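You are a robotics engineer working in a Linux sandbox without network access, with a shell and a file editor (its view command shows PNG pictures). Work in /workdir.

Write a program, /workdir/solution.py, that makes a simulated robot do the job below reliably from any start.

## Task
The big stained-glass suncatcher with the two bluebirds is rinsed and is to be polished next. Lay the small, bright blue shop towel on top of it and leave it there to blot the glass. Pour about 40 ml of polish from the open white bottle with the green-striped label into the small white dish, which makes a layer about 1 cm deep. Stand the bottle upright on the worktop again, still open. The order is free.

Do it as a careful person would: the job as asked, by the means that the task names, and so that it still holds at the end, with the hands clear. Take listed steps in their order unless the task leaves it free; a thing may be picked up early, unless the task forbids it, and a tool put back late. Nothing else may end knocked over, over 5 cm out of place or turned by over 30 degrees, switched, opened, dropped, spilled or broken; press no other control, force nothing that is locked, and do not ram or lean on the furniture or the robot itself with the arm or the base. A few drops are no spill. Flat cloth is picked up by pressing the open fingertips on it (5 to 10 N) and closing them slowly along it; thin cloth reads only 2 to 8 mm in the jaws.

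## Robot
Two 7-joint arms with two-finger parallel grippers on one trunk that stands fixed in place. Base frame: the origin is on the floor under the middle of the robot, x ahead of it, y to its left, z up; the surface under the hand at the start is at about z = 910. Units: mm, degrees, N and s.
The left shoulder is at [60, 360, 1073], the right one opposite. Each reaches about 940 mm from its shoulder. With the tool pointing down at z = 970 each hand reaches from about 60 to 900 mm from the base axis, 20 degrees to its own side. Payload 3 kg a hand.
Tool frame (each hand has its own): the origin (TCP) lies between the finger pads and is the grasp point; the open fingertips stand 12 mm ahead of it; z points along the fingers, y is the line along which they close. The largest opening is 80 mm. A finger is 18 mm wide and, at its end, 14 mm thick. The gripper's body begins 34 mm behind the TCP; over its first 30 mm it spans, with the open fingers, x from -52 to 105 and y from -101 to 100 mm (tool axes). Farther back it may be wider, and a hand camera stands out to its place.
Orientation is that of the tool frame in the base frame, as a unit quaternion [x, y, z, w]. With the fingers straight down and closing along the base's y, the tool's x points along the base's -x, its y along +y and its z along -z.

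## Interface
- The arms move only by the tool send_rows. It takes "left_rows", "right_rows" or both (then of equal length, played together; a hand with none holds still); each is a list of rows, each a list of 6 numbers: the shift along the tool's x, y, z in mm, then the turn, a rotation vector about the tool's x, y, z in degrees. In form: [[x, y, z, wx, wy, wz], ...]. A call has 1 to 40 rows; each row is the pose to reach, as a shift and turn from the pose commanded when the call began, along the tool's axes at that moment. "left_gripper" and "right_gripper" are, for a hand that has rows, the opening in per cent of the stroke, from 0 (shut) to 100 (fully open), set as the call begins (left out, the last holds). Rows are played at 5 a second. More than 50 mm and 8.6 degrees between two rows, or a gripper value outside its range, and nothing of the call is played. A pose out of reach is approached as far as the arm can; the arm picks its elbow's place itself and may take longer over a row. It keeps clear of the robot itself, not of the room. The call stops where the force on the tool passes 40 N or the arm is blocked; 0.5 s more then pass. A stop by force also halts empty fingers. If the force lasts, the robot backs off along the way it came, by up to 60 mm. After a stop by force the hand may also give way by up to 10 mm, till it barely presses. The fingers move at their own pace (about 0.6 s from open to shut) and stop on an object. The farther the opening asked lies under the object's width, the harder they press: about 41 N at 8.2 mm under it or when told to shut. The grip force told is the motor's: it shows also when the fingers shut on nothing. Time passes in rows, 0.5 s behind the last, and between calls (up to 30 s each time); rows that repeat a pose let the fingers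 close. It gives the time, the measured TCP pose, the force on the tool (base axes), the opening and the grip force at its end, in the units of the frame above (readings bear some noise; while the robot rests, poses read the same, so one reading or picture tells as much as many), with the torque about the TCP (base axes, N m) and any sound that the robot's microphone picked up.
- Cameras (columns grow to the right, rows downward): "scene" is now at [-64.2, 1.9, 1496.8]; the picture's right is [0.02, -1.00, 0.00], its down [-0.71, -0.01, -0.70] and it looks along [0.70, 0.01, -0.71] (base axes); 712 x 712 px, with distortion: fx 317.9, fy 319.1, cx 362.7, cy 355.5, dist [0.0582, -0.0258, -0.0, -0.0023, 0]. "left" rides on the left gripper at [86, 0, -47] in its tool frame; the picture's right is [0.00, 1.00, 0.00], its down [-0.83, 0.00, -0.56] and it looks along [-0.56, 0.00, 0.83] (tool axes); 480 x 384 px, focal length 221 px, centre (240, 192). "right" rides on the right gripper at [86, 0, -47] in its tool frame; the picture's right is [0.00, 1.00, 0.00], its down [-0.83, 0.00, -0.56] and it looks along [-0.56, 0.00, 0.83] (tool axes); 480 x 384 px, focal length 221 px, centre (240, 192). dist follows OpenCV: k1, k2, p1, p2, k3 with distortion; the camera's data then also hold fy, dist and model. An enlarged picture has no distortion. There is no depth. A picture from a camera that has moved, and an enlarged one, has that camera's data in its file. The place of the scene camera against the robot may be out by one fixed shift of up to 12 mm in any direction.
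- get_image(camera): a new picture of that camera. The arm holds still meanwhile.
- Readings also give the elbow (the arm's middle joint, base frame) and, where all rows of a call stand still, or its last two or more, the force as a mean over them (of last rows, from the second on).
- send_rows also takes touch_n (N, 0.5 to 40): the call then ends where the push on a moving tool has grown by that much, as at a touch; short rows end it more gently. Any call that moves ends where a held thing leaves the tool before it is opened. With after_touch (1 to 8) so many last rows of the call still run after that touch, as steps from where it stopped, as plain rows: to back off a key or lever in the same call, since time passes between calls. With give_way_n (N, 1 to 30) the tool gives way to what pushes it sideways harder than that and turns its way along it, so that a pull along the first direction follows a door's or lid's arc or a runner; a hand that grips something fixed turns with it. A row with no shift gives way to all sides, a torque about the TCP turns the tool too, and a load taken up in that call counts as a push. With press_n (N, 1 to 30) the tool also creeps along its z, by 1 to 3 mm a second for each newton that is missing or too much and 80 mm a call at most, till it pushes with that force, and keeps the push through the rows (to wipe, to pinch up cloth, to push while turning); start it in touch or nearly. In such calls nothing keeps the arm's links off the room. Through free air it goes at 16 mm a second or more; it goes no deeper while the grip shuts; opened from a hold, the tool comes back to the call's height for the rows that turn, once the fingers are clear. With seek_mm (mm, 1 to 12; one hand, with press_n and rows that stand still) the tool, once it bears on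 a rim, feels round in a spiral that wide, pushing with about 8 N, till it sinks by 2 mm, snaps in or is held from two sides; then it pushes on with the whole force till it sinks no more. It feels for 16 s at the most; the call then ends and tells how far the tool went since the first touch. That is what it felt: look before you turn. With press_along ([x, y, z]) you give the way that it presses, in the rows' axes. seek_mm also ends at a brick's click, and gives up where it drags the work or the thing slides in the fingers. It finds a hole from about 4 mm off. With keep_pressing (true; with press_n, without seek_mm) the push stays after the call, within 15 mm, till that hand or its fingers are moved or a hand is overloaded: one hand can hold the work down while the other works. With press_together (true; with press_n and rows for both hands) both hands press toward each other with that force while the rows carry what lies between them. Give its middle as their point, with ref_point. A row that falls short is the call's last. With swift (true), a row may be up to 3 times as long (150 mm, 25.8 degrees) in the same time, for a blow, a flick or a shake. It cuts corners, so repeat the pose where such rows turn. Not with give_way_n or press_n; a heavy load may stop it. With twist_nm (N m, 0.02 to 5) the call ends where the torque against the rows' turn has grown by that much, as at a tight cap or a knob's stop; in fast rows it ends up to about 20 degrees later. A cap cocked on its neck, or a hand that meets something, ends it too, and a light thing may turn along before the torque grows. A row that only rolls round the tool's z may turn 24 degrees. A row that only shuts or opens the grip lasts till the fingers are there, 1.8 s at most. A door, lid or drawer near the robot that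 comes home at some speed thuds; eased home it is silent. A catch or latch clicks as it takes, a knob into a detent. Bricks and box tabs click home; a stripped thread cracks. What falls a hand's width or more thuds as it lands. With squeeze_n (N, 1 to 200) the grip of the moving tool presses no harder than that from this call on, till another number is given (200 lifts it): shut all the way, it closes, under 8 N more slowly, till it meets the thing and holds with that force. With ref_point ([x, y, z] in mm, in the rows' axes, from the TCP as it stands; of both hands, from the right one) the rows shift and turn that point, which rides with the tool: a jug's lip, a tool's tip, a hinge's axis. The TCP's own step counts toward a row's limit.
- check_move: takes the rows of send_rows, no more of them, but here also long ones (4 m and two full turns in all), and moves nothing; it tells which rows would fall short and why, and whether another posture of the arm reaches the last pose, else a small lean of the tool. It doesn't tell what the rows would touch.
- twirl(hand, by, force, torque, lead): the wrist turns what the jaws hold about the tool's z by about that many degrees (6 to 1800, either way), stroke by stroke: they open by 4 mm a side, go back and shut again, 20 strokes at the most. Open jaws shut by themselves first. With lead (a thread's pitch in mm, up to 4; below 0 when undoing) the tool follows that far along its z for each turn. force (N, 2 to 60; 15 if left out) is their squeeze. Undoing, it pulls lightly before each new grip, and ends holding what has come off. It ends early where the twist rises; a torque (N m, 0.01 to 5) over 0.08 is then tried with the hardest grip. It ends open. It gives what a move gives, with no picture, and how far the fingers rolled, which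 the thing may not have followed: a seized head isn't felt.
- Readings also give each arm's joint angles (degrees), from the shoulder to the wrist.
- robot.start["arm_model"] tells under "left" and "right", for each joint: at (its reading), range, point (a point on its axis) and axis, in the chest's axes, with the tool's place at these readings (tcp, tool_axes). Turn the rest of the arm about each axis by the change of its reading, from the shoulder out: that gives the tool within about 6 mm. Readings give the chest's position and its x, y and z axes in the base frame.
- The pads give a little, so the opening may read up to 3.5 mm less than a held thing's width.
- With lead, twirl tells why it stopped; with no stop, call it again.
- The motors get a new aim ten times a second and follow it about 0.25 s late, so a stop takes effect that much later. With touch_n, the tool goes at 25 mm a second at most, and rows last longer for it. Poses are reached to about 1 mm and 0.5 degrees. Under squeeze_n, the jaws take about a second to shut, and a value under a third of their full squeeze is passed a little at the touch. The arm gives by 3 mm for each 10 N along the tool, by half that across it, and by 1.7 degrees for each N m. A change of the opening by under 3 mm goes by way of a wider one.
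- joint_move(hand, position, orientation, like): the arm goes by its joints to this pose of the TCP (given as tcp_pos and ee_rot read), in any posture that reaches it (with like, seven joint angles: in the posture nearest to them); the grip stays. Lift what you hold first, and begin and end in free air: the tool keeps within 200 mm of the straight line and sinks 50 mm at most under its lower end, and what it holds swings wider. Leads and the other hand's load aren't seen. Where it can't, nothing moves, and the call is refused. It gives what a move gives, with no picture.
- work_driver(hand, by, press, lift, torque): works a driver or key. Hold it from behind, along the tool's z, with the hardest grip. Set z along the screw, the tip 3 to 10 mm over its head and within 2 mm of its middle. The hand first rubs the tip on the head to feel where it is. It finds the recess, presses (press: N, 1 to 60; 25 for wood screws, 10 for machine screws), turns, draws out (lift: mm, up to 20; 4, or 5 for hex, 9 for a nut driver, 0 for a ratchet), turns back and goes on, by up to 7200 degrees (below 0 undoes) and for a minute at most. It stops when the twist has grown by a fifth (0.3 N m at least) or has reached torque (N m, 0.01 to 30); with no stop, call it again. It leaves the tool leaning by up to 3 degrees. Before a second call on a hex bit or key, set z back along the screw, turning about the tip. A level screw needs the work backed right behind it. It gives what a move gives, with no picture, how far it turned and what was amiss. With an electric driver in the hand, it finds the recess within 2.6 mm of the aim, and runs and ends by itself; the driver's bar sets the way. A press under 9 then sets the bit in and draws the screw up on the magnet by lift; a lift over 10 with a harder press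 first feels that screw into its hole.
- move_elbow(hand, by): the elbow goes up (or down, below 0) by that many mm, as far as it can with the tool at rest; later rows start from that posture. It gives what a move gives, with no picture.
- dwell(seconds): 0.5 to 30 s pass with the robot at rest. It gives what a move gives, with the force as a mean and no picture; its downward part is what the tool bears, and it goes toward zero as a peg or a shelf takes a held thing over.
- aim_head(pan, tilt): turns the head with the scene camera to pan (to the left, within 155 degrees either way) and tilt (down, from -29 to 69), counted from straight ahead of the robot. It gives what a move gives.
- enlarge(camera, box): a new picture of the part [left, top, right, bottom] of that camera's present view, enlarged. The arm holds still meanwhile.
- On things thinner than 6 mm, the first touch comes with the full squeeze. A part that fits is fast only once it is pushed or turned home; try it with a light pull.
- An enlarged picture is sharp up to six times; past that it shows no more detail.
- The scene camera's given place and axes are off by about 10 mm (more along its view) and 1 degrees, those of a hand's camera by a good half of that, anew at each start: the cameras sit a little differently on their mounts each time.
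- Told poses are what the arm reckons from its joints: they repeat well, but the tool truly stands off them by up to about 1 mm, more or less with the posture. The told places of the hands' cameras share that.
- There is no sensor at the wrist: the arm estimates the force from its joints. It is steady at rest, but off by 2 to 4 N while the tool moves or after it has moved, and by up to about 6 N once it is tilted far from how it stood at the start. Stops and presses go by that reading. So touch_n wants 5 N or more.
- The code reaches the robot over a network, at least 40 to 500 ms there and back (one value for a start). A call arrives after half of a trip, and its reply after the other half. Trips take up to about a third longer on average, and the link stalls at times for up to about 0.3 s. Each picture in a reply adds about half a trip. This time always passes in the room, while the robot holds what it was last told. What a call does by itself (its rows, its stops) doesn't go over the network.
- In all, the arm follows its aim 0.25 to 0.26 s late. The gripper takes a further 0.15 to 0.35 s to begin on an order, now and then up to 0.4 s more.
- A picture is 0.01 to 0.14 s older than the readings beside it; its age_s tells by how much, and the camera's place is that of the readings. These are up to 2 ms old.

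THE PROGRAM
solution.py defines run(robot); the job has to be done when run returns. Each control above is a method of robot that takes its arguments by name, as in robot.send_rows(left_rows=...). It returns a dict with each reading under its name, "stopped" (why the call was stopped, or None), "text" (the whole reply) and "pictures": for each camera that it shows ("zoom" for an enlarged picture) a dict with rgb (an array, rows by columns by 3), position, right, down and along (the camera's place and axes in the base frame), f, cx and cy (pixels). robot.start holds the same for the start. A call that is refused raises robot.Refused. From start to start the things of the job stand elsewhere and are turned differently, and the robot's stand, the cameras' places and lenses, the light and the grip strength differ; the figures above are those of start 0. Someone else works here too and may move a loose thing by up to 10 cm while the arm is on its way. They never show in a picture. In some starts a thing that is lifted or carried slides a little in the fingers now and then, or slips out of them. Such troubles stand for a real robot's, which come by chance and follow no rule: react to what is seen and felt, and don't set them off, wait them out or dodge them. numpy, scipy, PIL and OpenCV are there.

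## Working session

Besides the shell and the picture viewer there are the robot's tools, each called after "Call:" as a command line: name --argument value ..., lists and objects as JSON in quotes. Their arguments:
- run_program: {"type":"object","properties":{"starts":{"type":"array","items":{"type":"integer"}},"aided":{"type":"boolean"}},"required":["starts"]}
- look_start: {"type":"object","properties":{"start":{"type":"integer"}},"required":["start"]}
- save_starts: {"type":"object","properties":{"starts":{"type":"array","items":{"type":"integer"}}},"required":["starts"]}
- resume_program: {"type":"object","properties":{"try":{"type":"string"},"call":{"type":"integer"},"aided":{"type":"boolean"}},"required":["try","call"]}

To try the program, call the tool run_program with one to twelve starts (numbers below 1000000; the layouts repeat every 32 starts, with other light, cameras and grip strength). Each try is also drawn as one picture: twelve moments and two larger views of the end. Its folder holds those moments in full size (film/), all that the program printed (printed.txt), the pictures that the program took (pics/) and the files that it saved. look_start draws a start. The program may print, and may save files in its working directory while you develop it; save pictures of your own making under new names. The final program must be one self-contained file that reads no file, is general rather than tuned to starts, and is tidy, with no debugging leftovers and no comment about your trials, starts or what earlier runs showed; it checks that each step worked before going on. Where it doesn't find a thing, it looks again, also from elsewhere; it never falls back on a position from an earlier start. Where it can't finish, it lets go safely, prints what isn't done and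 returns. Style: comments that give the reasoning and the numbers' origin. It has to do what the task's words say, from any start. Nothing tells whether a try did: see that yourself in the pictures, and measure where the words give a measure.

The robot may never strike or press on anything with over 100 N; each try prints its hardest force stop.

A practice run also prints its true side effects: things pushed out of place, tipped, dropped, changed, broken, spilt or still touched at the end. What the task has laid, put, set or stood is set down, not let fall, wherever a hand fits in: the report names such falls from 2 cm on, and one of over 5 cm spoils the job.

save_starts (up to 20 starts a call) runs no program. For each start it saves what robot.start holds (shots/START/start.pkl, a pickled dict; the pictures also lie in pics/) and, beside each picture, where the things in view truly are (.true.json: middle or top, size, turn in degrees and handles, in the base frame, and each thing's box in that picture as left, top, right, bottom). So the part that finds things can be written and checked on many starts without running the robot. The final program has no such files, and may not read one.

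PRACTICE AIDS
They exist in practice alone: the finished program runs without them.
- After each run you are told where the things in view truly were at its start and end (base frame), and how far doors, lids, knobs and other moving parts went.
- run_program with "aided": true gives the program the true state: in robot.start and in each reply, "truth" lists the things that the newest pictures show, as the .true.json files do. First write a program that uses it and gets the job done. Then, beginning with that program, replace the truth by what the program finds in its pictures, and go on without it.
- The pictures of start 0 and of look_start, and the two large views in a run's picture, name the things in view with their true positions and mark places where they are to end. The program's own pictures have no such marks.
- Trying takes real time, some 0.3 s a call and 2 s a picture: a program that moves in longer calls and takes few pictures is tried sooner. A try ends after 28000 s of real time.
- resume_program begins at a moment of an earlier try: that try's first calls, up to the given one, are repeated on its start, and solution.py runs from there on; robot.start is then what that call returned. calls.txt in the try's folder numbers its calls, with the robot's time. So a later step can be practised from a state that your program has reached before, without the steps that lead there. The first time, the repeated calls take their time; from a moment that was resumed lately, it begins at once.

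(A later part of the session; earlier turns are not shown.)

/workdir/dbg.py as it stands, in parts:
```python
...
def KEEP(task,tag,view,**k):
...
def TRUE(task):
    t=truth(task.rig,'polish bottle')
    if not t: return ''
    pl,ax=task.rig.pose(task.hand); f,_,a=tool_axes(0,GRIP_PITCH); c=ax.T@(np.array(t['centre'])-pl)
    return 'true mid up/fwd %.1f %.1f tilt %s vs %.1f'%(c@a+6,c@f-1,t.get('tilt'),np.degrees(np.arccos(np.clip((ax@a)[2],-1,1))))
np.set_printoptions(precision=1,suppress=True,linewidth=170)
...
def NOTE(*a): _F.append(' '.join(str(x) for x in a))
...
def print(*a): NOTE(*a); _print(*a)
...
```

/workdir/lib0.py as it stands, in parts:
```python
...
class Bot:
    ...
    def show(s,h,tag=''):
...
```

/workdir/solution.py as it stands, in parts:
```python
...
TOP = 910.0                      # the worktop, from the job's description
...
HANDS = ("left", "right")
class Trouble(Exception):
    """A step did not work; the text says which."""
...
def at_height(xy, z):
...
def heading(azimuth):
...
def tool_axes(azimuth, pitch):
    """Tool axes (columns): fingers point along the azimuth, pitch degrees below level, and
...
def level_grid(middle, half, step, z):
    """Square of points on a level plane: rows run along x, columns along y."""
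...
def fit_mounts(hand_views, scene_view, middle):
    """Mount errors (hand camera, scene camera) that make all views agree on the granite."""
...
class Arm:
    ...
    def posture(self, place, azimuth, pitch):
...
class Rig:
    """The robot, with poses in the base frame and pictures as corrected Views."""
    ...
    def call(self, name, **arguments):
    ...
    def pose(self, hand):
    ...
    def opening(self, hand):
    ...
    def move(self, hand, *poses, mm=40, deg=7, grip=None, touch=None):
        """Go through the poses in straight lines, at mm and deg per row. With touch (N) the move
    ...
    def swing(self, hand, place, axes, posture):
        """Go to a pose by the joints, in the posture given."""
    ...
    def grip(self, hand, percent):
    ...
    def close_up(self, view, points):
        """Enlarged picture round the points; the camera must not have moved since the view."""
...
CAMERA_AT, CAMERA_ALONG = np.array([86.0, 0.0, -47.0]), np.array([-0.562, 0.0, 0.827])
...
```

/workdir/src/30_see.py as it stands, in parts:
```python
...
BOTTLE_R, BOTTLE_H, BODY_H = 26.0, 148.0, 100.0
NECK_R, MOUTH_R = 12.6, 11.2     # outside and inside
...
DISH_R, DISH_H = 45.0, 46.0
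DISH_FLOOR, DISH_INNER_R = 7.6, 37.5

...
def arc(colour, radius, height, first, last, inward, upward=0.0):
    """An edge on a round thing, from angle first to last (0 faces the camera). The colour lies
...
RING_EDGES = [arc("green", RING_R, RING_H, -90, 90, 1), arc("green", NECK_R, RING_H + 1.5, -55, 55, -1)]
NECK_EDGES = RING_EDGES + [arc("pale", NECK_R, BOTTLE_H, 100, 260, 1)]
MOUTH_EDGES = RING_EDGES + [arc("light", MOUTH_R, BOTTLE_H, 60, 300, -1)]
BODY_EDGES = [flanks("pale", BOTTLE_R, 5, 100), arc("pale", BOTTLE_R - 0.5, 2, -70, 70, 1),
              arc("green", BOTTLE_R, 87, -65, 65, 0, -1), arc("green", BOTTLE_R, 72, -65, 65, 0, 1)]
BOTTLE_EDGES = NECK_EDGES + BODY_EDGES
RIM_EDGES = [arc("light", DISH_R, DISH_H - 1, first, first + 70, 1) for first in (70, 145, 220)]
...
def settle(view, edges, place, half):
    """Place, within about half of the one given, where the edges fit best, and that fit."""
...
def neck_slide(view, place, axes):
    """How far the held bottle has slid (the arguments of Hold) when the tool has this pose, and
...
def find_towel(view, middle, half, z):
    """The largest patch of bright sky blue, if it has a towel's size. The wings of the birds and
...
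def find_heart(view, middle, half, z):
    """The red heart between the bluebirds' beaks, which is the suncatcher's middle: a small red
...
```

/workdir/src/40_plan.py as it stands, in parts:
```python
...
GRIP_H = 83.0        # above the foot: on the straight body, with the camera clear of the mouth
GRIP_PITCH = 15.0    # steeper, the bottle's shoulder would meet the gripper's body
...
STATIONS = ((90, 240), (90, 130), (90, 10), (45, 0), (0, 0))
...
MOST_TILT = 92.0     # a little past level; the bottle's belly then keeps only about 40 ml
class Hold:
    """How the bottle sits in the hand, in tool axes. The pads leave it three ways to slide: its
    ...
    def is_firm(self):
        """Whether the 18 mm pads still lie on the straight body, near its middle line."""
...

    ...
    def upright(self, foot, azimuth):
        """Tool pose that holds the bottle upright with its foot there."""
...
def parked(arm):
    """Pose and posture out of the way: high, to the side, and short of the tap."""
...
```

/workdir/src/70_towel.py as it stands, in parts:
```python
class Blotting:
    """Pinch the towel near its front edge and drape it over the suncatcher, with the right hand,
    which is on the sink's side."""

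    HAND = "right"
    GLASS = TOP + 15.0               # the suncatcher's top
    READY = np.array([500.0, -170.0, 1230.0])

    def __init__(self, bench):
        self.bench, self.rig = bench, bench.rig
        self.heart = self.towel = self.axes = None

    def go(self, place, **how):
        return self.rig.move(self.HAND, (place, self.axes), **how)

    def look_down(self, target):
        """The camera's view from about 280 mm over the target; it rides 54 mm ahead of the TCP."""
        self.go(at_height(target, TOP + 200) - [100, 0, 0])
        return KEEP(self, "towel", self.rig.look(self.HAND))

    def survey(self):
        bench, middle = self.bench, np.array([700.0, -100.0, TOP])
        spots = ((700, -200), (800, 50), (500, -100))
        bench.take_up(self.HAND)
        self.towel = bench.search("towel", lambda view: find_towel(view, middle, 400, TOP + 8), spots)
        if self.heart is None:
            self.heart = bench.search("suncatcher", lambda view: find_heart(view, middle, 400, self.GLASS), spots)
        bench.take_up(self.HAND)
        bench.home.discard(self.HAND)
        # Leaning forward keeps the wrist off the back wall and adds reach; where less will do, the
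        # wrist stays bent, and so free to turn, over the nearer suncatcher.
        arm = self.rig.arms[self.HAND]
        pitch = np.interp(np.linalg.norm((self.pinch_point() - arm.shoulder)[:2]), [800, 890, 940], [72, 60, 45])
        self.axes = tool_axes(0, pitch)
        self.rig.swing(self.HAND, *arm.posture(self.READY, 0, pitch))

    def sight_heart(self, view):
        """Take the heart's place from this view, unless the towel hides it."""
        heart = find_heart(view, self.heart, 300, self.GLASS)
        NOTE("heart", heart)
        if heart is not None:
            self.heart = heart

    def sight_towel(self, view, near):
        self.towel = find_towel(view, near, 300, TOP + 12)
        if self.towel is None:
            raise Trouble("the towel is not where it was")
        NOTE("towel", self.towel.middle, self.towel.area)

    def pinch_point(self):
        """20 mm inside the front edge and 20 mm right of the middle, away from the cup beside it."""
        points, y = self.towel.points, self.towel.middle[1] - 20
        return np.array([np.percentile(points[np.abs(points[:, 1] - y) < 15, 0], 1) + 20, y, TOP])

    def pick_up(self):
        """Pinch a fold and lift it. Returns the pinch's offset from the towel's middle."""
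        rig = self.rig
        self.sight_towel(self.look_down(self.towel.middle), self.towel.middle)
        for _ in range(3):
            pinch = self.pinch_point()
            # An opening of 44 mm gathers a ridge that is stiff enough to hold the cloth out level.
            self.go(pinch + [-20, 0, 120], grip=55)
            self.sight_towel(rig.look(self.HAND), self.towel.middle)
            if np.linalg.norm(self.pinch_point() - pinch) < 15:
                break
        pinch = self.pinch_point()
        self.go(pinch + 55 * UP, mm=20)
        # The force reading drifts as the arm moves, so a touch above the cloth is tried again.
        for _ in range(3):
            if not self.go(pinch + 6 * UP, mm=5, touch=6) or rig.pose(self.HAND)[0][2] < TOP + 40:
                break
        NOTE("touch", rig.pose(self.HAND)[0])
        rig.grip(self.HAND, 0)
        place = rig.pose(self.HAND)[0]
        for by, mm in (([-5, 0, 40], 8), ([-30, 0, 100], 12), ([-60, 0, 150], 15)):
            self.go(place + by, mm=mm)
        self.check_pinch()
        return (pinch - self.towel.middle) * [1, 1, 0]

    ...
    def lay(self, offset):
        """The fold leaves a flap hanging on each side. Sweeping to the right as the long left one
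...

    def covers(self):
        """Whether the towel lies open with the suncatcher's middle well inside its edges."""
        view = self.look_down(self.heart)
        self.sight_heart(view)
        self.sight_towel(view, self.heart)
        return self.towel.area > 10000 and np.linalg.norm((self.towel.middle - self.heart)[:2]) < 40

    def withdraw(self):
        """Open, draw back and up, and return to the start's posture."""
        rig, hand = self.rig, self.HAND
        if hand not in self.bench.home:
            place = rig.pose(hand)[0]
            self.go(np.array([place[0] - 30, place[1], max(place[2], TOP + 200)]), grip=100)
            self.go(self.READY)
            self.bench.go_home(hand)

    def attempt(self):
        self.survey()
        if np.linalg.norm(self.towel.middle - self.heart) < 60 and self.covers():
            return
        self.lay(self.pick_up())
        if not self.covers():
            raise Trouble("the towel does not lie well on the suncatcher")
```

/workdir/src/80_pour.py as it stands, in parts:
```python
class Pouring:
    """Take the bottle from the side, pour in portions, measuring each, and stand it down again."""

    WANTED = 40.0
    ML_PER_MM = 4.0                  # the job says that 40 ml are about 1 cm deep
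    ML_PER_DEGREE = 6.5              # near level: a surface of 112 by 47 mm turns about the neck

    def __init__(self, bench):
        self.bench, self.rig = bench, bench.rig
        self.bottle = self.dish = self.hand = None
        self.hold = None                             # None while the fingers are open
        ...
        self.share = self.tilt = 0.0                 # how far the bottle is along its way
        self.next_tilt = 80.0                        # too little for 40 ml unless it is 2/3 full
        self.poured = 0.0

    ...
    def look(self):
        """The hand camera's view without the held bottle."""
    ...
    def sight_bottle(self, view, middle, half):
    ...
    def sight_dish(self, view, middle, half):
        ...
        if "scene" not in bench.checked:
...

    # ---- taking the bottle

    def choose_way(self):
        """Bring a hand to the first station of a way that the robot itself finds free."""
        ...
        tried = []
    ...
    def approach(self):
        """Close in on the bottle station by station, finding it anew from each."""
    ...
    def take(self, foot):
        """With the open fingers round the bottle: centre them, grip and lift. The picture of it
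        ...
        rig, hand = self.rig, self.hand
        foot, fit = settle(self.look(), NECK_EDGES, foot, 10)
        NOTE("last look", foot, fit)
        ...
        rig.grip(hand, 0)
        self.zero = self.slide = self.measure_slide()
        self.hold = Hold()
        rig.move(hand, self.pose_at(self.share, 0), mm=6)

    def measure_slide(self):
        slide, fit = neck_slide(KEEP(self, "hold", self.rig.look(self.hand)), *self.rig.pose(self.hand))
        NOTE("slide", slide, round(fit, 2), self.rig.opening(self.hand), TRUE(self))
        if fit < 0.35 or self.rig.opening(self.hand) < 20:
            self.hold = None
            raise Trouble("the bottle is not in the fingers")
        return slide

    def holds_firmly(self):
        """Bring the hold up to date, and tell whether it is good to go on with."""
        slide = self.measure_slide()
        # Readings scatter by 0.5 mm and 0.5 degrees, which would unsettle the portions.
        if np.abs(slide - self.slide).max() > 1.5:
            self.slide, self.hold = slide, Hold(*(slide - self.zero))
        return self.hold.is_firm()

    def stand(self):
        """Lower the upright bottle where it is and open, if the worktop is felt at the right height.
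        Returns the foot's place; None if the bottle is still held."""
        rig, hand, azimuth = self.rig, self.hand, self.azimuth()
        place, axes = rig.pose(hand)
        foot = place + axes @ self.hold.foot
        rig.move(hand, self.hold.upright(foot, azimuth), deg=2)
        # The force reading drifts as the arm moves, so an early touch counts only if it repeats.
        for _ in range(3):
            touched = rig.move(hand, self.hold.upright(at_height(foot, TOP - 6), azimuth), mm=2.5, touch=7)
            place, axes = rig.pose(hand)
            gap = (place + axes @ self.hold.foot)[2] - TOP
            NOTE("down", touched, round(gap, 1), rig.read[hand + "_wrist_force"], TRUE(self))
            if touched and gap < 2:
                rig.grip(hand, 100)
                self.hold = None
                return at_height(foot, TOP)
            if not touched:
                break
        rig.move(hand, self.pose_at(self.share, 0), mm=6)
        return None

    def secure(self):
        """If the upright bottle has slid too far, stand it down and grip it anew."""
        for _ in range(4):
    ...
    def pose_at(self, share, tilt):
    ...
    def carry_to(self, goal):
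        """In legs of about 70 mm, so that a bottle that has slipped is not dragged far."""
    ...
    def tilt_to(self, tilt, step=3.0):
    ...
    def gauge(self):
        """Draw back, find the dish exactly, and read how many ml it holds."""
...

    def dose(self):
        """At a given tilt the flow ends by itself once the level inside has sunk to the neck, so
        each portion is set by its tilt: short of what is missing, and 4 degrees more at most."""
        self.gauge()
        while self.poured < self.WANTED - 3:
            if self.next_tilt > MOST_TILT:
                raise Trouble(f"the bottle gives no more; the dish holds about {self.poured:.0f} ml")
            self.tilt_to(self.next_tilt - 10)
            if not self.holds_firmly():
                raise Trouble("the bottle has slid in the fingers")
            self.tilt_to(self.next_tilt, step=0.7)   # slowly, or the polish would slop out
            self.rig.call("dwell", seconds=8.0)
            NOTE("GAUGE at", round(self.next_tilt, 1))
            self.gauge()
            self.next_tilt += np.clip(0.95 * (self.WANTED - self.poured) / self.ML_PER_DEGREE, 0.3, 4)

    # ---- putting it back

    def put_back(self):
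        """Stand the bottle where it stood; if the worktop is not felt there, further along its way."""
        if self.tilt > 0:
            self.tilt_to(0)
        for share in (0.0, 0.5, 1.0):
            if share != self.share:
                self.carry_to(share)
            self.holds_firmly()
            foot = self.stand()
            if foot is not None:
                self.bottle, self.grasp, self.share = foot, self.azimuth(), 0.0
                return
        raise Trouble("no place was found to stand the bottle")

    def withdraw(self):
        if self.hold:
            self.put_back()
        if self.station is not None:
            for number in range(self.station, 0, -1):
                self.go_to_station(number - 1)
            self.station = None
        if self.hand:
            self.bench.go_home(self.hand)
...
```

```bash
cd /workdir; python3 - <<'E'
s=open('src/30_see.py').read()
s=s.replace("DISH_FLOOR, DISH_INNER_R = 7.6, 37.5","DISH_FLOOR, DISH_INNER_R = 8.2, 37.5")
s=s.replace("""NECK_EDGES = RING_EDGES + [arc("pale", NECK_R, BOTTLE_H, 100, 260, 1)]
""","")
s=s.replace('arc("green", BOTTLE_R, 87, -65, 65, 0, -1), arc("green", BOTTLE_R, 72, -65, 65, 0, 1)]','arc("green", BOTTLE_R, 95, -65, 65, 0, -1), arc("green", BOTTLE_R, 81, -65, 65, 0, 1)]')
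s=s.replace("BOTTLE_EDGES = NECK_EDGES + BODY_EDGES","BOTTLE_EDGES = MOUTH_EDGES + BODY_EDGES")
open('src/30_see.py','w').write(s)
s=open('src/40_plan.py').read()
s=s.replace("""        return -self.foot @ self.axis < BODY_H - 9 and abs(self.foot @ self.front) < 8 and abs(self.pitch - GRIP_PITCH) < 7""",
"""        height, ahead = -self.foot @ self.axis, self.foot @ self.front
        return height < BODY_H - 9 and abs(ahead) < 6 and abs(self.pitch - GRIP_PITCH) < 4""")
open('src/40_plan.py','w').write(s)
E
cat > src/60_job.py <<'E'


# ---------------------------------------------------------------- the job

class Bench:
    """What both tasks share: parking, camera checks and looking round."""

    def __init__(self, robot):
        self.rig = Rig(robot)
        self.checked = set()         # cameras whose mount has been measured
        self.home = set(HANDS)       # hands in the start's kind of posture, from which rows lead anywhere

    def go_home(self, hand):
        """High, back from the wall and in the start's kind of posture."""
        rig, arm = self.rig, self.rig.arms[hand]
        if hand in self.home:
            place, axes = rig.pose(hand)
            rig.move(hand, (np.array([min(place[0], 430), place[1], max(place[2], 1260)]), axes))
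        else:
            rig.swing(hand, *arm.posture(np.array([400.0, arm.side * 170.0, 1280.0]), 180, 90))
            self.home.add(hand)

    def park(self, *hands):
        for hand in hands:
            place, axes, _ = parked(self.rig.arms[hand])
            if np.linalg.norm(self.rig.pose(hand)[0] - place) > 10:
                self.go_home(hand)
                self.rig.move(hand, (place, axes), grip=100)

    def aim(self, hand, target, azimuth, pitch, height):
        """Point the hand's camera at the target from that height over the worktop."""
        axes = tool_axes(azimuth, pitch)
        along = axes @ CAMERA_ALONG
        self.rig.move(hand, (target + along * (TOP + height - target[2]) / along[2] - axes @ CAMERA_AT, axes))
        return self.rig.look(hand)

    def take_up(self, hand):
        """Make this the working hand: the other one parked, this one's camera measured, and with
        the first the scene camera. A mount may be out by 10 mm, more than the grips allow."""
        rig, side = self.rig, self.rig.arms[hand].side
        self.park(HANDS[hand == "left"])
        if hand not in self.checked:
            self.park(hand)
            middle = np.array([450.0, 190.0 + side * 110, TOP])
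            scene = rig.close_up(rig.look("scene"), level_grid(middle, 240, 240, TOP))
            # Turns show the mount's shift across the view, heights the shift along it, steps its roll.
            shots = ((0, -40, 0, 60, 400), (0, 60, 70, 72, 300), (0, -60, -70, 72, 300), (90, 0, 0, 88, 265))
            views = [self.aim(hand, middle + [dx, side * dy, 0], 180 + side * turned, pitch, height)
                     for dx, dy, turned, pitch, height in shots]
            rig.fix[hand], scene_fix = fit_mounts(views, scene, middle)
            NOTE("fix", hand, rig.fix[hand], scene_fix)
            if "scene" not in self.checked:
                rig.fix["scene"] = scene_fix
            self.checked.update((hand, "scene"))
        self.go_home(hand)

    def search(self, name, finder, spots):
        """Ask the finder in the scene camera's view, then in the hands' views of the spots."""
        if "scene" not in self.checked:
            self.take_up("right")
        self.park(*HANDS)
        found = finder(self.rig.look("scene"))
        for x, y in spots:
            if found is None:
                hand = HANDS[y < 100]
                self.take_up(hand)
                found = finder(self.aim(hand, np.array([x, y, TOP]), 180, 60 if x < 600 else 95, 380))
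        if found is None:
            raise Trouble(f"the {name} was not found")
        return found
E
python3 - <<'E'
s=open('/workdir/src/70_towel.py').read()
a=s.index("    def survey(self):"); b=s.index("    def sight_heart(")
s=s[:a]+'''    def is_done(self):
        """Look for both things; does the towel lie open, with the heart well inside its edges?"""
        bench, middle = self.bench, np.array([700.0, -100.0, TOP])
        spots = ((700, -200), (800, 50), (500, -100))
        self.towel = bench.search("towel", lambda view: find_towel(view, middle, 400, self.GLASS), spots)
        if self.heart is None:
            self.heart = bench.search("suncatcher", lambda view: find_heart(view, middle, 400, self.GLASS), spots)
        else:
            bench.park(*HANDS)
            self.sight_heart(self.rig.look("scene"))
        NOTE("done?", self.towel.middle, self.towel.area, self.heart)
        return self.towel.area > 9000 and np.linalg.norm(self.towel.middle - self.heart) < 45

    def reach_out(self):
        """Leaning forward keeps the wrist off the back wall and adds reach. Where less will do, the
        wrist stays bent, and so free to turn, over the nearer suncatcher."""
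        arm = self.rig.arms[self.HAND]
        pitch = np.interp(np.linalg.norm((self.pinch_point() - arm.shoulder)[:2]), [800, 890, 940], [72, 60, 45])
        self.axes = tool_axes(0, pitch)
        self.bench.take_up(self.HAND)
        self.bench.home.discard(self.HAND)
        self.rig.swing(self.HAND, *arm.posture(self.READY, 0, pitch))

'''+s[b:]
s=s.replace('''        """20 mm inside the front edge and 20 mm right of the middle, away from the cup beside it."""
        points, y = self.towel.points, self.towel.middle[1] - 20
''','''        """20 mm inside the front edge and 20 mm right of the middle, away from the cup beside it;
        but not on the suncatcher's right half, which hangs over the sink and might tip."""
        points, y = self.towel.points, self.towel.middle[1] - 20
        y = max(y, min(self.heart[1] + 30, np.percentile(points[:, 1], 85)))
''')
a=s.index("    def covers(self):"); b=s.index("    def withdraw(")
s=s[:a]+s[b:]
a=s.index("    def attempt(self):")
s=s[:a]+'''    def attempt(self):
        self.reach_out()
        self.lay(self.pick_up())
'''
s=s.replace("    HAND = \"right\"\n","    NAME = \"laying the towel on the suncatcher\"\n    HAND = \"right\"\n")
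s=s.replace('''    def look_down(self, target):
        """The camera's view from about 280 mm over the target; it rides 54 mm ahead of the TCP."""
        self.go(at_height(target, TOP + 200) - [100, 0, 0])
        return KEEP(self, "towel", self.rig.look(self.HAND))

''','')
s=s.replace('''    def sight_towel(self, view, near):
        self.towel = find_towel(view, near, 300, TOP + 12)
''','''    def sight_towel(self):
        self.towel = find_towel(KEEP(self, "towel", self.rig.look(self.HAND)), self.towel.middle, 300, TOP + 12)
''')
s=s.replace('''        self.sight_towel(self.look_down(self.towel.middle), self.towel.middle)
''','''        self.go(at_height(self.towel.middle, TOP + 200) - [100, 0, 0])
        self.sight_towel()
''').replace("self.sight_towel(rig.look(self.HAND), self.towel.middle)","self.sight_towel()")
open('/workdir/src/70_towel.py','w').write(s)

s=open('/workdir/src/80_pour.py').read()
s=s.replace("    WANTED = 40.0\n","    NAME = \"pouring the polish and standing the bottle up again\"\n    WANTED = 40.0\n")
s=s.replace("ML_PER_DEGREE = 6.5              # near level: a surface of 112 by 47 mm turns about the neck","ML_PER_DEGREE = 7.0              # near level: a surface of 112 by 48 mm turns about the neck")
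s=s.replace("self.next_tilt = 80.0                        # too little for 40 ml unless it is 2/3 full","self.next_tilt = 82.0                        # under 40 ml unless the bottle is over 60 % full")
a=s.index("    def survey(self):"); b=s.index("    # ---- taking the bottle")
s=s[:a]+'''    def has_enough(self):
        return self.poured > self.WANTED - 3

    def is_done(self):
        """Look for both things, which also shows that the bottle stands upright."""
        middle, spots = np.array([450.0, 300.0, TOP]), ((400, 300), (400, 620), (420, 0))
        self.bottle = self.bench.search("standing bottle", lambda view: self.sight_bottle(view, middle, 550), spots)
        self.dish = self.bench.search("dish", lambda view: self.sight_dish(view, middle, 550), spots)
        return self.has_enough()

'''+s[b:]
s=s.replace("settle(self.look(), NECK_EDGES, foot, 10)","settle(self.look(), MOUTH_EDGES, foot, 10)")
s=s.replace("""        self.zero = self.slide = self.measure_slide()
        self.hold = Hold()
""","""        self.zero = self.slide = self.measure_slide()
        if self.zero is None:
            raise Trouble("the bottle is not seen in the grip")
        self.hold = Hold()
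""")
a=s.index("    def measure_slide(self):"); b=s.index("    def secure(self):")
s=s[:a]+'''    def measure_slide(self):
        if self.rig.opening(self.hand) < 20:         # narrower even than the neck
            self.hold = None
            raise Trouble("the bottle is not in the fingers")
        slide, fit = neck_slide(KEEP(self, "hold", self.rig.look(self.hand)), *self.rig.pose(self.hand))
        NOTE("slide", slide, round(fit, 2), self.rig.opening(self.hand), TRUE(self))
        return slide if fit > 0.35 else None

    def holds_firmly(self):
        """Bring the hold up to date, and tell whether it is good to go on with. Not for steep
        tilts: the mouth is then in shadow, and its edge too faint to show the lean."""
        slide = self.measure_slide()
        if slide is None:
            return False
        # Readings scatter by 0.5 mm and 0.5 degrees, which would unsettle the portions.
        if np.abs(slide - self.slide).max() > 1.5:
            self.slide, self.hold = slide, Hold(*(slide - self.zero))
        return self.hold.is_firm()

    def stand(self, within=2.0):
        """Lower the upright bottle where it is, and open if it is felt to land within so many mm
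        of the worktop. Returns the foot's place; None if the bottle is still held."""
        rig, hand, azimuth = self.rig, self.hand, self.azimuth()
        place, axes = rig.pose(hand)
        foot = place + axes @ self.hold.foot
        rig.move(hand, self.hold.upright(foot, azimuth), deg=2)
        # The force reading drifts as the arm moves, so an early touch may be none: go on twice.
        for retries in (2, 1, 0):
            if not rig.move(hand, self.hold.upright(at_height(foot, TOP - 6), azimuth), mm=2.5, touch=7):
                break
            place, axes = rig.pose(hand)
            gap = (place + axes @ self.hold.foot)[2] - TOP
            NOTE("down", round(gap, 1), rig.read[hand + "_wrist_force"], TRUE(self))
            if gap < (2.0 if retries else within):
                rig.grip(hand, 100)
                self.hold = None
                return at_height(foot, TOP)
        rig.move(hand, self.pose_at(self.share, 0), mm=6)
        return None

'''+s[b:]
a=s.index("    def dose(self):")
s=s[:a]+'''    def dose(self):
        """At a given tilt the flow ends by itself once the level inside has sunk to the neck, so
        a portion is set by its tilt. Each aims a little short, as the renewed start of the flow
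        adds about 2 ml, and at 30 ml at most, as the first few ml do not show."""
        self.gauge()
        while not self.has_enough():
            before, hold = self.poured, self.hold
            self.tilt_to(self.next_tilt - 10)
            self.tilt_to(self.next_tilt, step=0.7)   # slowly, or the polish would slop out
            self.rig.call("dwell", seconds=8.0)
            NOTE("GAUGE at", round(self.next_tilt, 1))
            self.gauge()
            if self.has_enough() or self.hold is not hold:
                continue                             # after a slide that tilt has not truly been tried
            least = 0.8 if self.poured < before + 1 else 0.1
            self.next_tilt += np.clip((self.WANTED - self.poured - 2) / self.ML_PER_DEGREE, least, 4.5)
            self.check_supply()

    def check_supply(self):
        if self.next_tilt > MOST_TILT:
            raise Trouble(f"the bottle gives no more; the dish holds about {self.poured:.0f} ml")

    # ---- putting it back

    def put_back(self):
        """Stand the bottle where it stood; if the worktop is not felt there, further along its
        way; and at last wherever it lands, which is better than holding on."""
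        if self.tilt > 0:
            self.tilt_to(0)
        for share, within in ((0.0, 2.0), (0.5, 2.0), (0.0, np.inf)):
            if share != self.share:
                self.carry_to(share)
            self.holds_firmly()
            if self.stand(within) is not None:
                return
        raise Trouble("no place was found to stand the bottle")

    def withdraw(self):
        """Put the bottle down, draw the open fingers off it level, and rise as they came."""
        rig, hand = self.rig, self.hand
        if self.hold:
            self.put_back()
        if self.station is not None:
            rig.grip(hand, 100)
            place, axes = rig.pose(hand)
            back, up = STATIONS[0]
            if self.tilt == 0:
                place = place - (back - STATIONS[self.station][0]) * heading(self.azimuth())
            self.station = None
            rig.move(hand, (place, axes), mm=15)
            rig.move(hand, (at_height(place, TOP + GRIP_H + up), axes))

    def attempt(self):
        self.check_supply()
        self.share = self.tilt = 0.0
        self.choose_way()
        self.approach()
        self.take(self.bottle)
        self.carry_to(1.0)
        self.secure()
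        self.dose()
'''
open('/workdir/src/80_pour.py','w').write(s)
E
cat > src/90_run.py <<'E'


def persist(task, tries=5):
    """Work at a task until a fresh look shows it done, letting go and drawing back after each try."""
    for left in range(tries, -1, -1):
        try:
            try:
                if task.is_done():
                    return True
                if left:
                    task.attempt()
            finally:
                task.withdraw()
        except Trouble as why:
            print(f"While {task.NAME}: {why}.")
    return False


def run(robot):
    bench = Bench(robot)
    towel, polish = Blotting(bench), Pouring(bench)
    persist(towel)
    # The towel is looked at again at the end, since it has to stay where it is.
    for task in (polish, towel):
        print("Done:" if persist(task) else "NOT DONE:", task.NAME)
    print(f"The dish holds about {polish.poured:.0f} ml.")
    try:
        bench.park(*HANDS)
    except Trouble as why:
        print(f"While parking: {why}.")
E
sed -i 's/c@a+6,c@f-1/c@a+GRIP_H-74,c@f-1/' dbg.py
cat src/70_towel.py | sed -n 1,200p | grep -n "withdraw" -A9; cat src/*.py dbg.py > solution.py; python3 -c "import solution"; python3 t13.py 2>&1 | tail -32 | cut -c1-60 | awk 'NR%3==0'
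```

```text
107:    def withdraw(self):
108-        """Open, draw back and up, and return to the start's posture."""
109-        rig, hand = self.rig, self.HAND
110-        if hand not in self.bench.home:
111-            place = rig.pose(hand)[0]
112-            self.go(np.array([place[0] - 30, place[1], max(place[2], TOP + 200)]), grip=100)
113-            self.go(self.READY)
114-            self.bench.go_home(hand)
115-
116-    def attempt(self):
2 [(26, 0.44), (386, 0.22), (498, 0.21)] [(25, 0.94)]
5 [(9, 0.68), (159, 0.25), (562, 0.24)] [(11, 0.91), (499, 0
8 [(16, 0.51), (274, 0.23), (734, 0.23)] [(19, 0.8), (431, 0
11 [(25, 0.67), (138, 0.22)] [(21, 0.87), (435, 0.57), (535,
14 [(9, 0.52), (387, 0.24), (46, 0.22)] [(21, 0.89), (646, 0
17 [(16, 0.62), (47, 0.23), (606, 0.21)] [(18, 0.92), (612, 
20 [(5, 0.41), (332, 0.25), (668, 0.22)] [(15, 0.94)]
23 [(12, 0.52), (669, 0.23), (369, 0.22)] [(15, 0.94), (595,
26 [(8, 0.5), (45, 0.25), (568, 0.25)] [(8, 0.94)]
29 [(7, 0.6), (58, 0.26), (404, 0.25)] [(5, 0.85), (338, 0.5
```

```bash
cd /workdir && ls && wc -l src/*.py dbg.py && cat src/10_base.py src/20_arm.py
```

```text
dbg.py
exp1.py
exp10.py
exp2.py
exp3.py
exp4.py
exp5.py
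exp6.py
exp7.py
exp8.py
exp9.py
lib0.py
mont.py
off.py
pics
plan0.py
runs
shots
solution.py
src
src_old1
start0
t1.py
t10.py
t11.py
t12.py
t13.py
t14.py
t15.py
t2.py
t3.py
t4.py
t5.py
t6.py
t7.py
t8.py
t9.py
tab.py
v
  194 src/10_base.py
  160 src/20_arm.py
  181 src/30_see.py
  123 src/40_plan.py
   70 src/60_job.py
  118 src/70_towel.py
  276 src/80_pour.py
   30 src/90_run.py
   26 dbg.py
 1178 total
import cv2
import numpy as np
from scipy.ndimage import gaussian_filter1d
from scipy.optimize import least_squares, minimize
from scipy.spatial.transform import Rotation

# Units are mm, degrees and N; places are in the base frame unless said otherwise.
TOP = 910.0                      # the worktop, from the job's description
UP = np.array([0.0, 0.0, 1.0])
HANDS = ("left", "right")


class Trouble(Exception):
    """A step did not work; the text says which."""


# ---------------------------------------------------------------- geometry

def unit(v):
    return v / np.linalg.norm(v, axis=-1, keepdims=True)


def at_height(xy, z):
    xy = np.asarray(xy, float)[..., :2]
    return np.concatenate([xy, np.broadcast_to(z, xy.shape[:-1])[..., None]], -1)


def heading(azimuth):
    a = np.radians(azimuth)
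    return np.stack([np.cos(a), np.sin(a), 0 * a], -1)


def azimuth_of(v):
    return np.degrees(np.arctan2(v[..., 1], v[..., 0]))


def wrap(angle):
    return (angle + 180) % 360 - 180


def tool_axes(azimuth, pitch):
    """Tool axes (columns): fingers point along the azimuth, pitch degrees below level, and
    close level. The camera rides above them and looks 34 degrees more steeply."""
    azimuth, pitch = np.broadcast_arrays(azimuth, pitch)
    p = np.radians(pitch)[..., None]
    x = heading(azimuth) * np.sin(p) + UP * np.cos(p)
    z = heading(azimuth) * np.cos(p) - UP * np.sin(p)
    return np.stack([x, np.cross(z, x), z], -1)


def turn(rotvec):
    return Rotation.from_rotvec(rotvec, degrees=True).as_matrix()


def turn_between(a, b):
    """Rotation vector from axes a to axes b, in a's axes."""
    return Rotation.from_matrix(a.T @ b).as_rotvec(degrees=True)


def straight(start, end, mm, deg):
    """Poses (place, axes) on the straight way from start to end, in steps of at most mm and deg."""
    w = turn_between(start[1], end[1])
    n = int(np.ceil(max(np.linalg.norm(end[0] - start[0]) / mm, np.linalg.norm(w) / deg, 1)))
    return [(start[0] + (end[0] - start[0]) * k / n, start[1] @ turn(w * k / n))
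            for k in range(1, n + 1)]


def circle(radius, n=48):
    return radius * heading(np.arange(n) * 360 / n)


# ---------------------------------------------------------------- cameras

class View:
    """A picture with its camera. fix is the mount's error: shift and turn in camera axes."""

    def __init__(self, picture, camera, fix=np.zeros(6)):
        self.picture, self.camera = picture, camera
        self.rgb = picture["rgb"].astype(np.float32)
        told = np.column_stack([picture[k] for k in ("right", "down", "along")])
        self.told = np.array(picture["position"], float), Rotation.from_matrix(told).as_matrix()
        self.matrix = np.array([[picture["f"], 0, picture["cx"]],
                                [0, picture.get("fy", picture["f"]), picture["cy"]], [0, 0, 1]])
        self.dist = np.array(picture.get("dist", np.zeros(5)), float)
        self.hidden = None
        self.mount(fix)

    def mount(self, fix):
        place, axes = self.told
        self.place, self.axes = place + axes @ fix[:3], axes @ turn(fix[3:])
        return self

    def hide(self, points):
        """Blank (as NaN) the outline of a thing in the foreground, given by points on it."""
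        self.hidden = points
        if points is not None:
            outline = cv2.convexHull(np.round(self.project(points)).astype(np.int32))
            self.rgb[cv2.fillConvexPoly(np.zeros(self.rgb.shape[:2], np.uint8), outline, 1) > 0] = np.nan
        return self

    def depth(self, points):
        return (points - self.place) @ self.axes[:, 2]

    def project(self, points):
        """Pixels of points; those behind or far beside the camera land outside the picture."""
        d = (points - self.place) @ self.axes
        xy = d[..., :2] / np.maximum(d[..., 2:], 1e-3)
        x, y = np.moveaxis(np.clip(xy, -20, 20), -1, 0)
        if self.dist.any():
            k1, k2, p1, p2, k3 = self.dist
            r2 = np.minimum(x * x + y * y, 2.5)      # the lens model holds only inside the picture
            g = 1 + r2 * (k1 + r2 * (k2 + r2 * k3))
            x, y = (x * g + 2 * p1 * x * y + p2 * (r2 + 2 * x * x),
                    y * g + 2 * p2 * x * y + p1 * (r2 + 2 * y * y))
        return np.stack([x, y], -1) * self.matrix.diagonal()[:2] + self.matrix[:2, 2]

    def on_plane(self, pixels, z):
        """Where the rays of these pixels meet the level plane at z."""
        xy = cv2.undistortPoints(np.array(pixels, float).reshape(-1, 1, 2), self.matrix, self.dist)
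        rays = np.c_[xy[:, 0], np.ones(len(xy))] @ self.axes.T
        points = self.place + rays * (z - self.place[2]) / rays[:, 2:]
        return points.reshape(np.shape(pixels)[:-1] + (3,))

    def shows(self, points, border=0):
        uv = self.project(points)
        return ((uv >= border) & (uv <= np.array(self.rgb.shape[1::-1]) - 1 - border)).all(-1)

    def sample(self, image, points):
        """Values of an image of this view at a 2D array of points; NaN outside the picture."""
        uv = self.project(points).astype(np.float32)
        return cv2.remap(image, uv, None, cv2.INTER_LINEAR, borderValue=(np.nan,) * 3)


def level_grid(middle, half, step, z):
    """Square of points on a level plane: rows run along x, columns along y."""
    steps = np.arange(-half, half + step / 2, step)
    return at_height(np.stack(np.meshgrid(steps, steps, indexing="ij"), -1) + middle[:2], z)


def match_worktop(a, b, middle):
    """Pixel pairs of two views that show the same speckles of the granite near middle."""
    grid = level_grid(middle, 240, 1.0, TOP)
    maps = []
    for view in (a, b):
        grey = view.sample(np.log(view.rgb.mean(2) + 10), grid)
        seen = np.isfinite(grey)
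        grey = np.where(seen, grey, 0).astype(np.float32)
        # Speckles are 2 to 8 mm wide; the band pass drops grain, shading and glare.
        maps.append((cv2.GaussianBlur(grey, None, 1.2) - cv2.GaussianBlur(grey, None, 5), seen))
    (first, seen_a), (second, seen_b) = maps
    half, reach = 20, 45             # reach covers the stated mount errors at this distance
    pairs = []
    for i in range(half + reach, len(grid) - half - reach, 30):
        for j in range(half + reach, len(grid) - half - reach, 30):
            patch = np.s_[i - half:i + half + 1, j - half:j + half + 1]
            if not (seen_a[patch].all() and seen_b[patch].all()):
                continue
            area = second[i - half - reach:i + half + reach + 1, j - half - reach:j + half + reach + 1]
            fit = cv2.matchTemplate(area, first[patch], cv2.TM_CCOEFF_NORMED)
            r, c = np.unravel_index(fit.argmax(), fit.shape)
            if fit[r, c] > 0.6 and 0 < min(r, c) and max(r, c) < 2 * reach:
                shift = [r + peak_offset(fit[r - 1:r + 2, c]), c + peak_offset(fit[r, c - 1:c + 2])]
                pairs.append([grid[i, j], grid[i, j] + np.r_[np.array(shift) - reach, 0]])
    pairs = np.array(pairs).reshape(-1, 2, 3)
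    return a.project(pairs[:, 0]), b.project(pairs[:, 1])


def peak_offset(three):
    """Place of a parabola's peak through three values, from the middle one."""
    return 0.5 * (three[0] - three[2]) / min(three[0] - 2 * three[1] + three[2], -1e-9)


def fit_mounts(hand_views, scene_view, middle):
    """Mount errors (hand camera, scene camera) that make all views agree on the granite."""
    views = hand_views + [scene_view]
    links = [(a, b, *match_worktop(a, b, middle)) for k, a in enumerate(views) for b in views[k + 1:]]
    links = [link for link in links if len(link[2]) >= 6]
    if sum(b is not scene_view for _, b, _, _ in links) < 3:
        raise Trouble("the hand camera's views of the worktop do not match")
    spread = np.repeat([5, 0.6, 12, 1.0], 3)         # the stated sizes of the mount errors

    def misfit(fix):
        for view in views:
            view.mount(fix[6:] if view is scene_view else fix[:6])
        gaps = [(b.project(a.on_plane(pa, TOP)) - pb).ravel() for a, b, pa, pb in links]
        return np.concatenate(gaps + [0.3 * fix / spread])

    # Matches are good to about 0.3 pixels; the robust losses drop the false ones.
    fix = least_squares(misfit, np.zeros(12), loss="soft_l1", f_scale=0.3, x_scale=spread).x
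    fix = least_squares(misfit, fix, loss="cauchy", f_scale=0.3, x_scale=spread).x
    if np.median(np.abs(misfit(fix))) > 1.0:
        raise Trouble("the cameras do not agree on the worktop")
    return fix[:6], fix[6:]


# ---------------------------------------------------------------- the arms

class Arm:
    """Kinematics of one arm, for many postures at once (q has one posture per row)."""

    def __init__(self, start, hand):
        model, chest = start["arm_model"][hand], np.array(start["chest position"])
        self.side = 1 if hand == "left" else -1
        self.zero = np.array(model["at"])
        self.low, self.high = np.array(model["range"]).T
        self.points, self.axes = np.array(model["point"]) + chest, unit(np.array(model["axis"]))
        self.tcp = np.array(model["tcp"]) + chest
        self.tool = Rotation.from_matrix(np.array(model["tool_axes"]).T).as_matrix()
        self.cross = np.array([np.cross(np.eye(3), a) for a in self.axes])
        self.shoulder = self.points[0]

    def forward(self, q):
        """TCP, tool axes, and each joint's point and axis."""
        rot, shift = np.tile(np.eye(3), (len(q), 1, 1)), np.zeros((len(q), 3))
        points, axes = np.empty((2, len(q), 7, 3))
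        angles = np.radians(q - self.zero)[:, :, None, None]
        for i, k in enumerate(self.cross):
            points[:, i], axes[:, i] = rot @ self.points[i] + shift, rot @ self.axes[i]
            rot = rot @ (np.eye(3) + np.sin(angles[:, i]) * k + (1 - np.cos(angles[:, i])) * (k @ k))
            shift = points[:, i] - rot @ self.points[i]
        return rot @ self.tcp + shift, rot @ self.tool, points, axes

    def follow(self, q, place, tool, rounds=4):
        """Postures that reach a pose with the least joint motion from q, which is how the arm
        follows rows, and whether they reach it (to 1.5 mm and 0.3 degrees)."""
        for _ in range(rounds):
            tcp, now, points, axes = self.forward(q)
            error = np.c_[(place - tcp) / 300, Rotation.from_matrix(tool @ now.swapaxes(1, 2)).as_rotvec()]
            jt = np.concatenate([np.cross(axes, tcp[:, None] - points) / 300, axes], 2)
            step = (jt @ np.linalg.solve(jt.swapaxes(1, 2) @ jt + 1e-3 * np.eye(6), error[..., None]))[..., 0]
            step *= np.minimum(1, 0.35 / (np.abs(step).max(1, keepdims=True) + 1e-9))
            q = np.clip(q + np.degrees(step), self.low, self.high)
        return q, np.abs(error).max(1) < 5e-3

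    def seed(self, place, azimuth, swivel):
        """Rough elbow-up postures for a tool that points down at place, camera toward azimuth."""
        reach = azimuth_of(place - self.shoulder)
        roll = (self.side * (azimuth + 180 - reach) - self.low[6]) % 360 + self.low[6]
        q = np.broadcast_arrays(-self.side * reach - swivel, 0, swivel, 120, 0, 60, roll)
        return np.clip(np.column_stack([np.atleast_1d(j) for j in q]), self.low, self.high)

    def posture(self, place, azimuth, pitch):
        """Pose and plain elbow-up posture for a tool that points more or less down."""
        axes = tool_axes(azimuth, pitch)
        return place, axes, self.follow(self.seed(place, azimuth, 0), place, axes, 30)[0]

    def joint_room(self, q):
        return np.minimum(q - self.low, self.high - q).min(1)

    # Balls round the shoulder and column (4), upper arm and elbow (3), forearm and wrist (5) and
    # hand (3). Joint housings bulge by about 130 mm along their axes.
    RADII = np.array([65, 65, 75, 80, 70, 65, 65, 80, 60, 60, 55, 60, 45, 45, 25.0])

    def balls(self, q):
        tcp, tool, points, axes = self.forward(q)
        shoulder, elbow, wrist = points[:, 1], points[:, 3], points[:, 4]
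        x, y, z = np.moveaxis(tool, -1, 0)
        return np.stack([
            shoulder + 65 * axes[:, 1], shoulder - 65 * axes[:, 1], shoulder - 120 * UP, shoulder - 240 * UP,
            (shoulder + points[:, 2]) / 2, elbow + 55 * axes[:, 3], elbow - 55 * axes[:, 3],
            (elbow + wrist) / 2, wrist + 70 * axes[:, 5], wrist - 70 * axes[:, 5], tcp - 237 * z, tcp - 147 * z,
            tcp - 67 * z + 65 * y, tcp - 67 * z - 65 * y, tcp - 47 * z + 86 * x], 1)


def gap_between(balls, radii, others, other_radii):
    """Smallest gap, per posture, between two sets of balls."""
    apart = np.linalg.norm(balls[:, :, None] - others[:, None], axis=-1)
    return (apart - radii[:, None] - other_radii).min((1, 2))


class Rig:
    """The robot, with poses in the base frame and pictures as corrected Views."""

    def __init__(self, robot):
        self.robot, self.read = robot, dict(robot.start)
        self.arms = {hand: Arm(robot.start, hand) for hand in HANDS}
        self.fix = {camera: np.zeros(6) for camera in HANDS + ("scene",)}

    def call(self, name, **arguments):
        try:
            reply = getattr(self.robot, name)(**arguments)
        except self.robot.Refused as why:
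            raise Trouble(f"{name} was refused ({why})") from why
        self.read.update(reply)
        return reply

    def pose(self, hand):
        return (np.array(self.read[hand + "_tcp_pos"]),
                Rotation.from_quat(self.read[hand + "_ee_rot"]).as_matrix())

    def joints(self, hand):
        return np.array([self.read[hand + "_joint angles"]])

    def opening(self, hand):
        return self.read[hand + "_opening"]

    def rows(self, hand, poses):
        place, axes = self.pose(hand)
        return [np.r_[axes.T @ (p - place), turn_between(axes, a)].tolist() for p, a in poses]

    def reachable(self, hand, poses):
        reply = self.call("check_move", **{hand + "_rows": self.rows(hand, poses)})
        return "fall short" not in reply["text"]

    def move(self, hand, *poses, mm=40, deg=7, grip=None, touch=None):
        """Go through the poses in straight lines, at mm and deg per row. With touch (N) the move
        may end early, and tells whether it did; any other stop is a Trouble."""
        way = [self.pose(hand)]
        for pose in poses:
            way += straight(way[-1], pose, mm, deg)
        extra = {} if grip is None else {hand + "_gripper": grip}
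        if touch:
            extra["touch_n"] = touch
        for k in range(1, len(way), 40):
            stopped = self.call("send_rows", **{hand + "_rows": self.rows(hand, way[k:k + 40])}, **extra)["stopped"]
            if stopped and touch:
                return True
            if stopped:
                raise Trouble(f"the {hand} arm was stopped ({stopped})")
        place, axes = self.pose(hand)
        if np.linalg.norm(place - way[-1][0]) > 8 or np.linalg.norm(turn_between(axes, way[-1][1])) > 3:
            raise Trouble(f"the {hand} hand did not reach its pose")
        return False

    def shift(self, hand, by, **how):
        place, axes = self.pose(hand)
        return self.move(hand, (place + by, axes), **how)

    def swing(self, hand, place, axes, posture):
        """Go to a pose by the joints, in the posture given."""
        reply = self.call("joint_move", hand=hand, position=place.tolist(), like=np.ravel(posture).tolist(),
                          orientation=Rotation.from_matrix(axes).as_quat().tolist())
        if reply["stopped"] or np.linalg.norm(self.pose(hand)[0] - place) > 8:
            raise Trouble(f"the {hand} arm did not reach its posture ({reply['stopped']})")

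    def grip(self, hand, percent):
        # 1.2 s of rows cover the gripper's delay and stroke.
        self.call("send_rows", **{hand + "_rows": [[0] * 6] * 6, hand + "_gripper": percent})

    def look(self, camera):
        return View(self.call("get_image", camera=camera)["pictures"][camera], camera, self.fix[camera])

    def close_up(self, view, points):
        """Enlarged picture round the points; the camera must not have moved since the view."""
        uv = view.project(points).reshape(-1, 2)
        size = np.array(view.rgb.shape[1::-1])
        low = np.clip(np.floor(uv.min(0)), 0, size - 40)
        high = np.clip(np.ceil(uv.max(0)), low + 40, size)
        picture = self.call("enlarge", camera=view.camera, box=[int(v) for v in (*low, *high)])["pictures"]["zoom"]
        return View(picture, view.camera, self.fix[view.camera]).hide(view.hidden)


# Where a hand's camera sits and looks, in tool axes, from the robot's description.
CAMERA_AT, CAMERA_ALONG = np.array([86.0, 0.0, -47.0]), np.array([-0.562, 0.0, 0.827])
```

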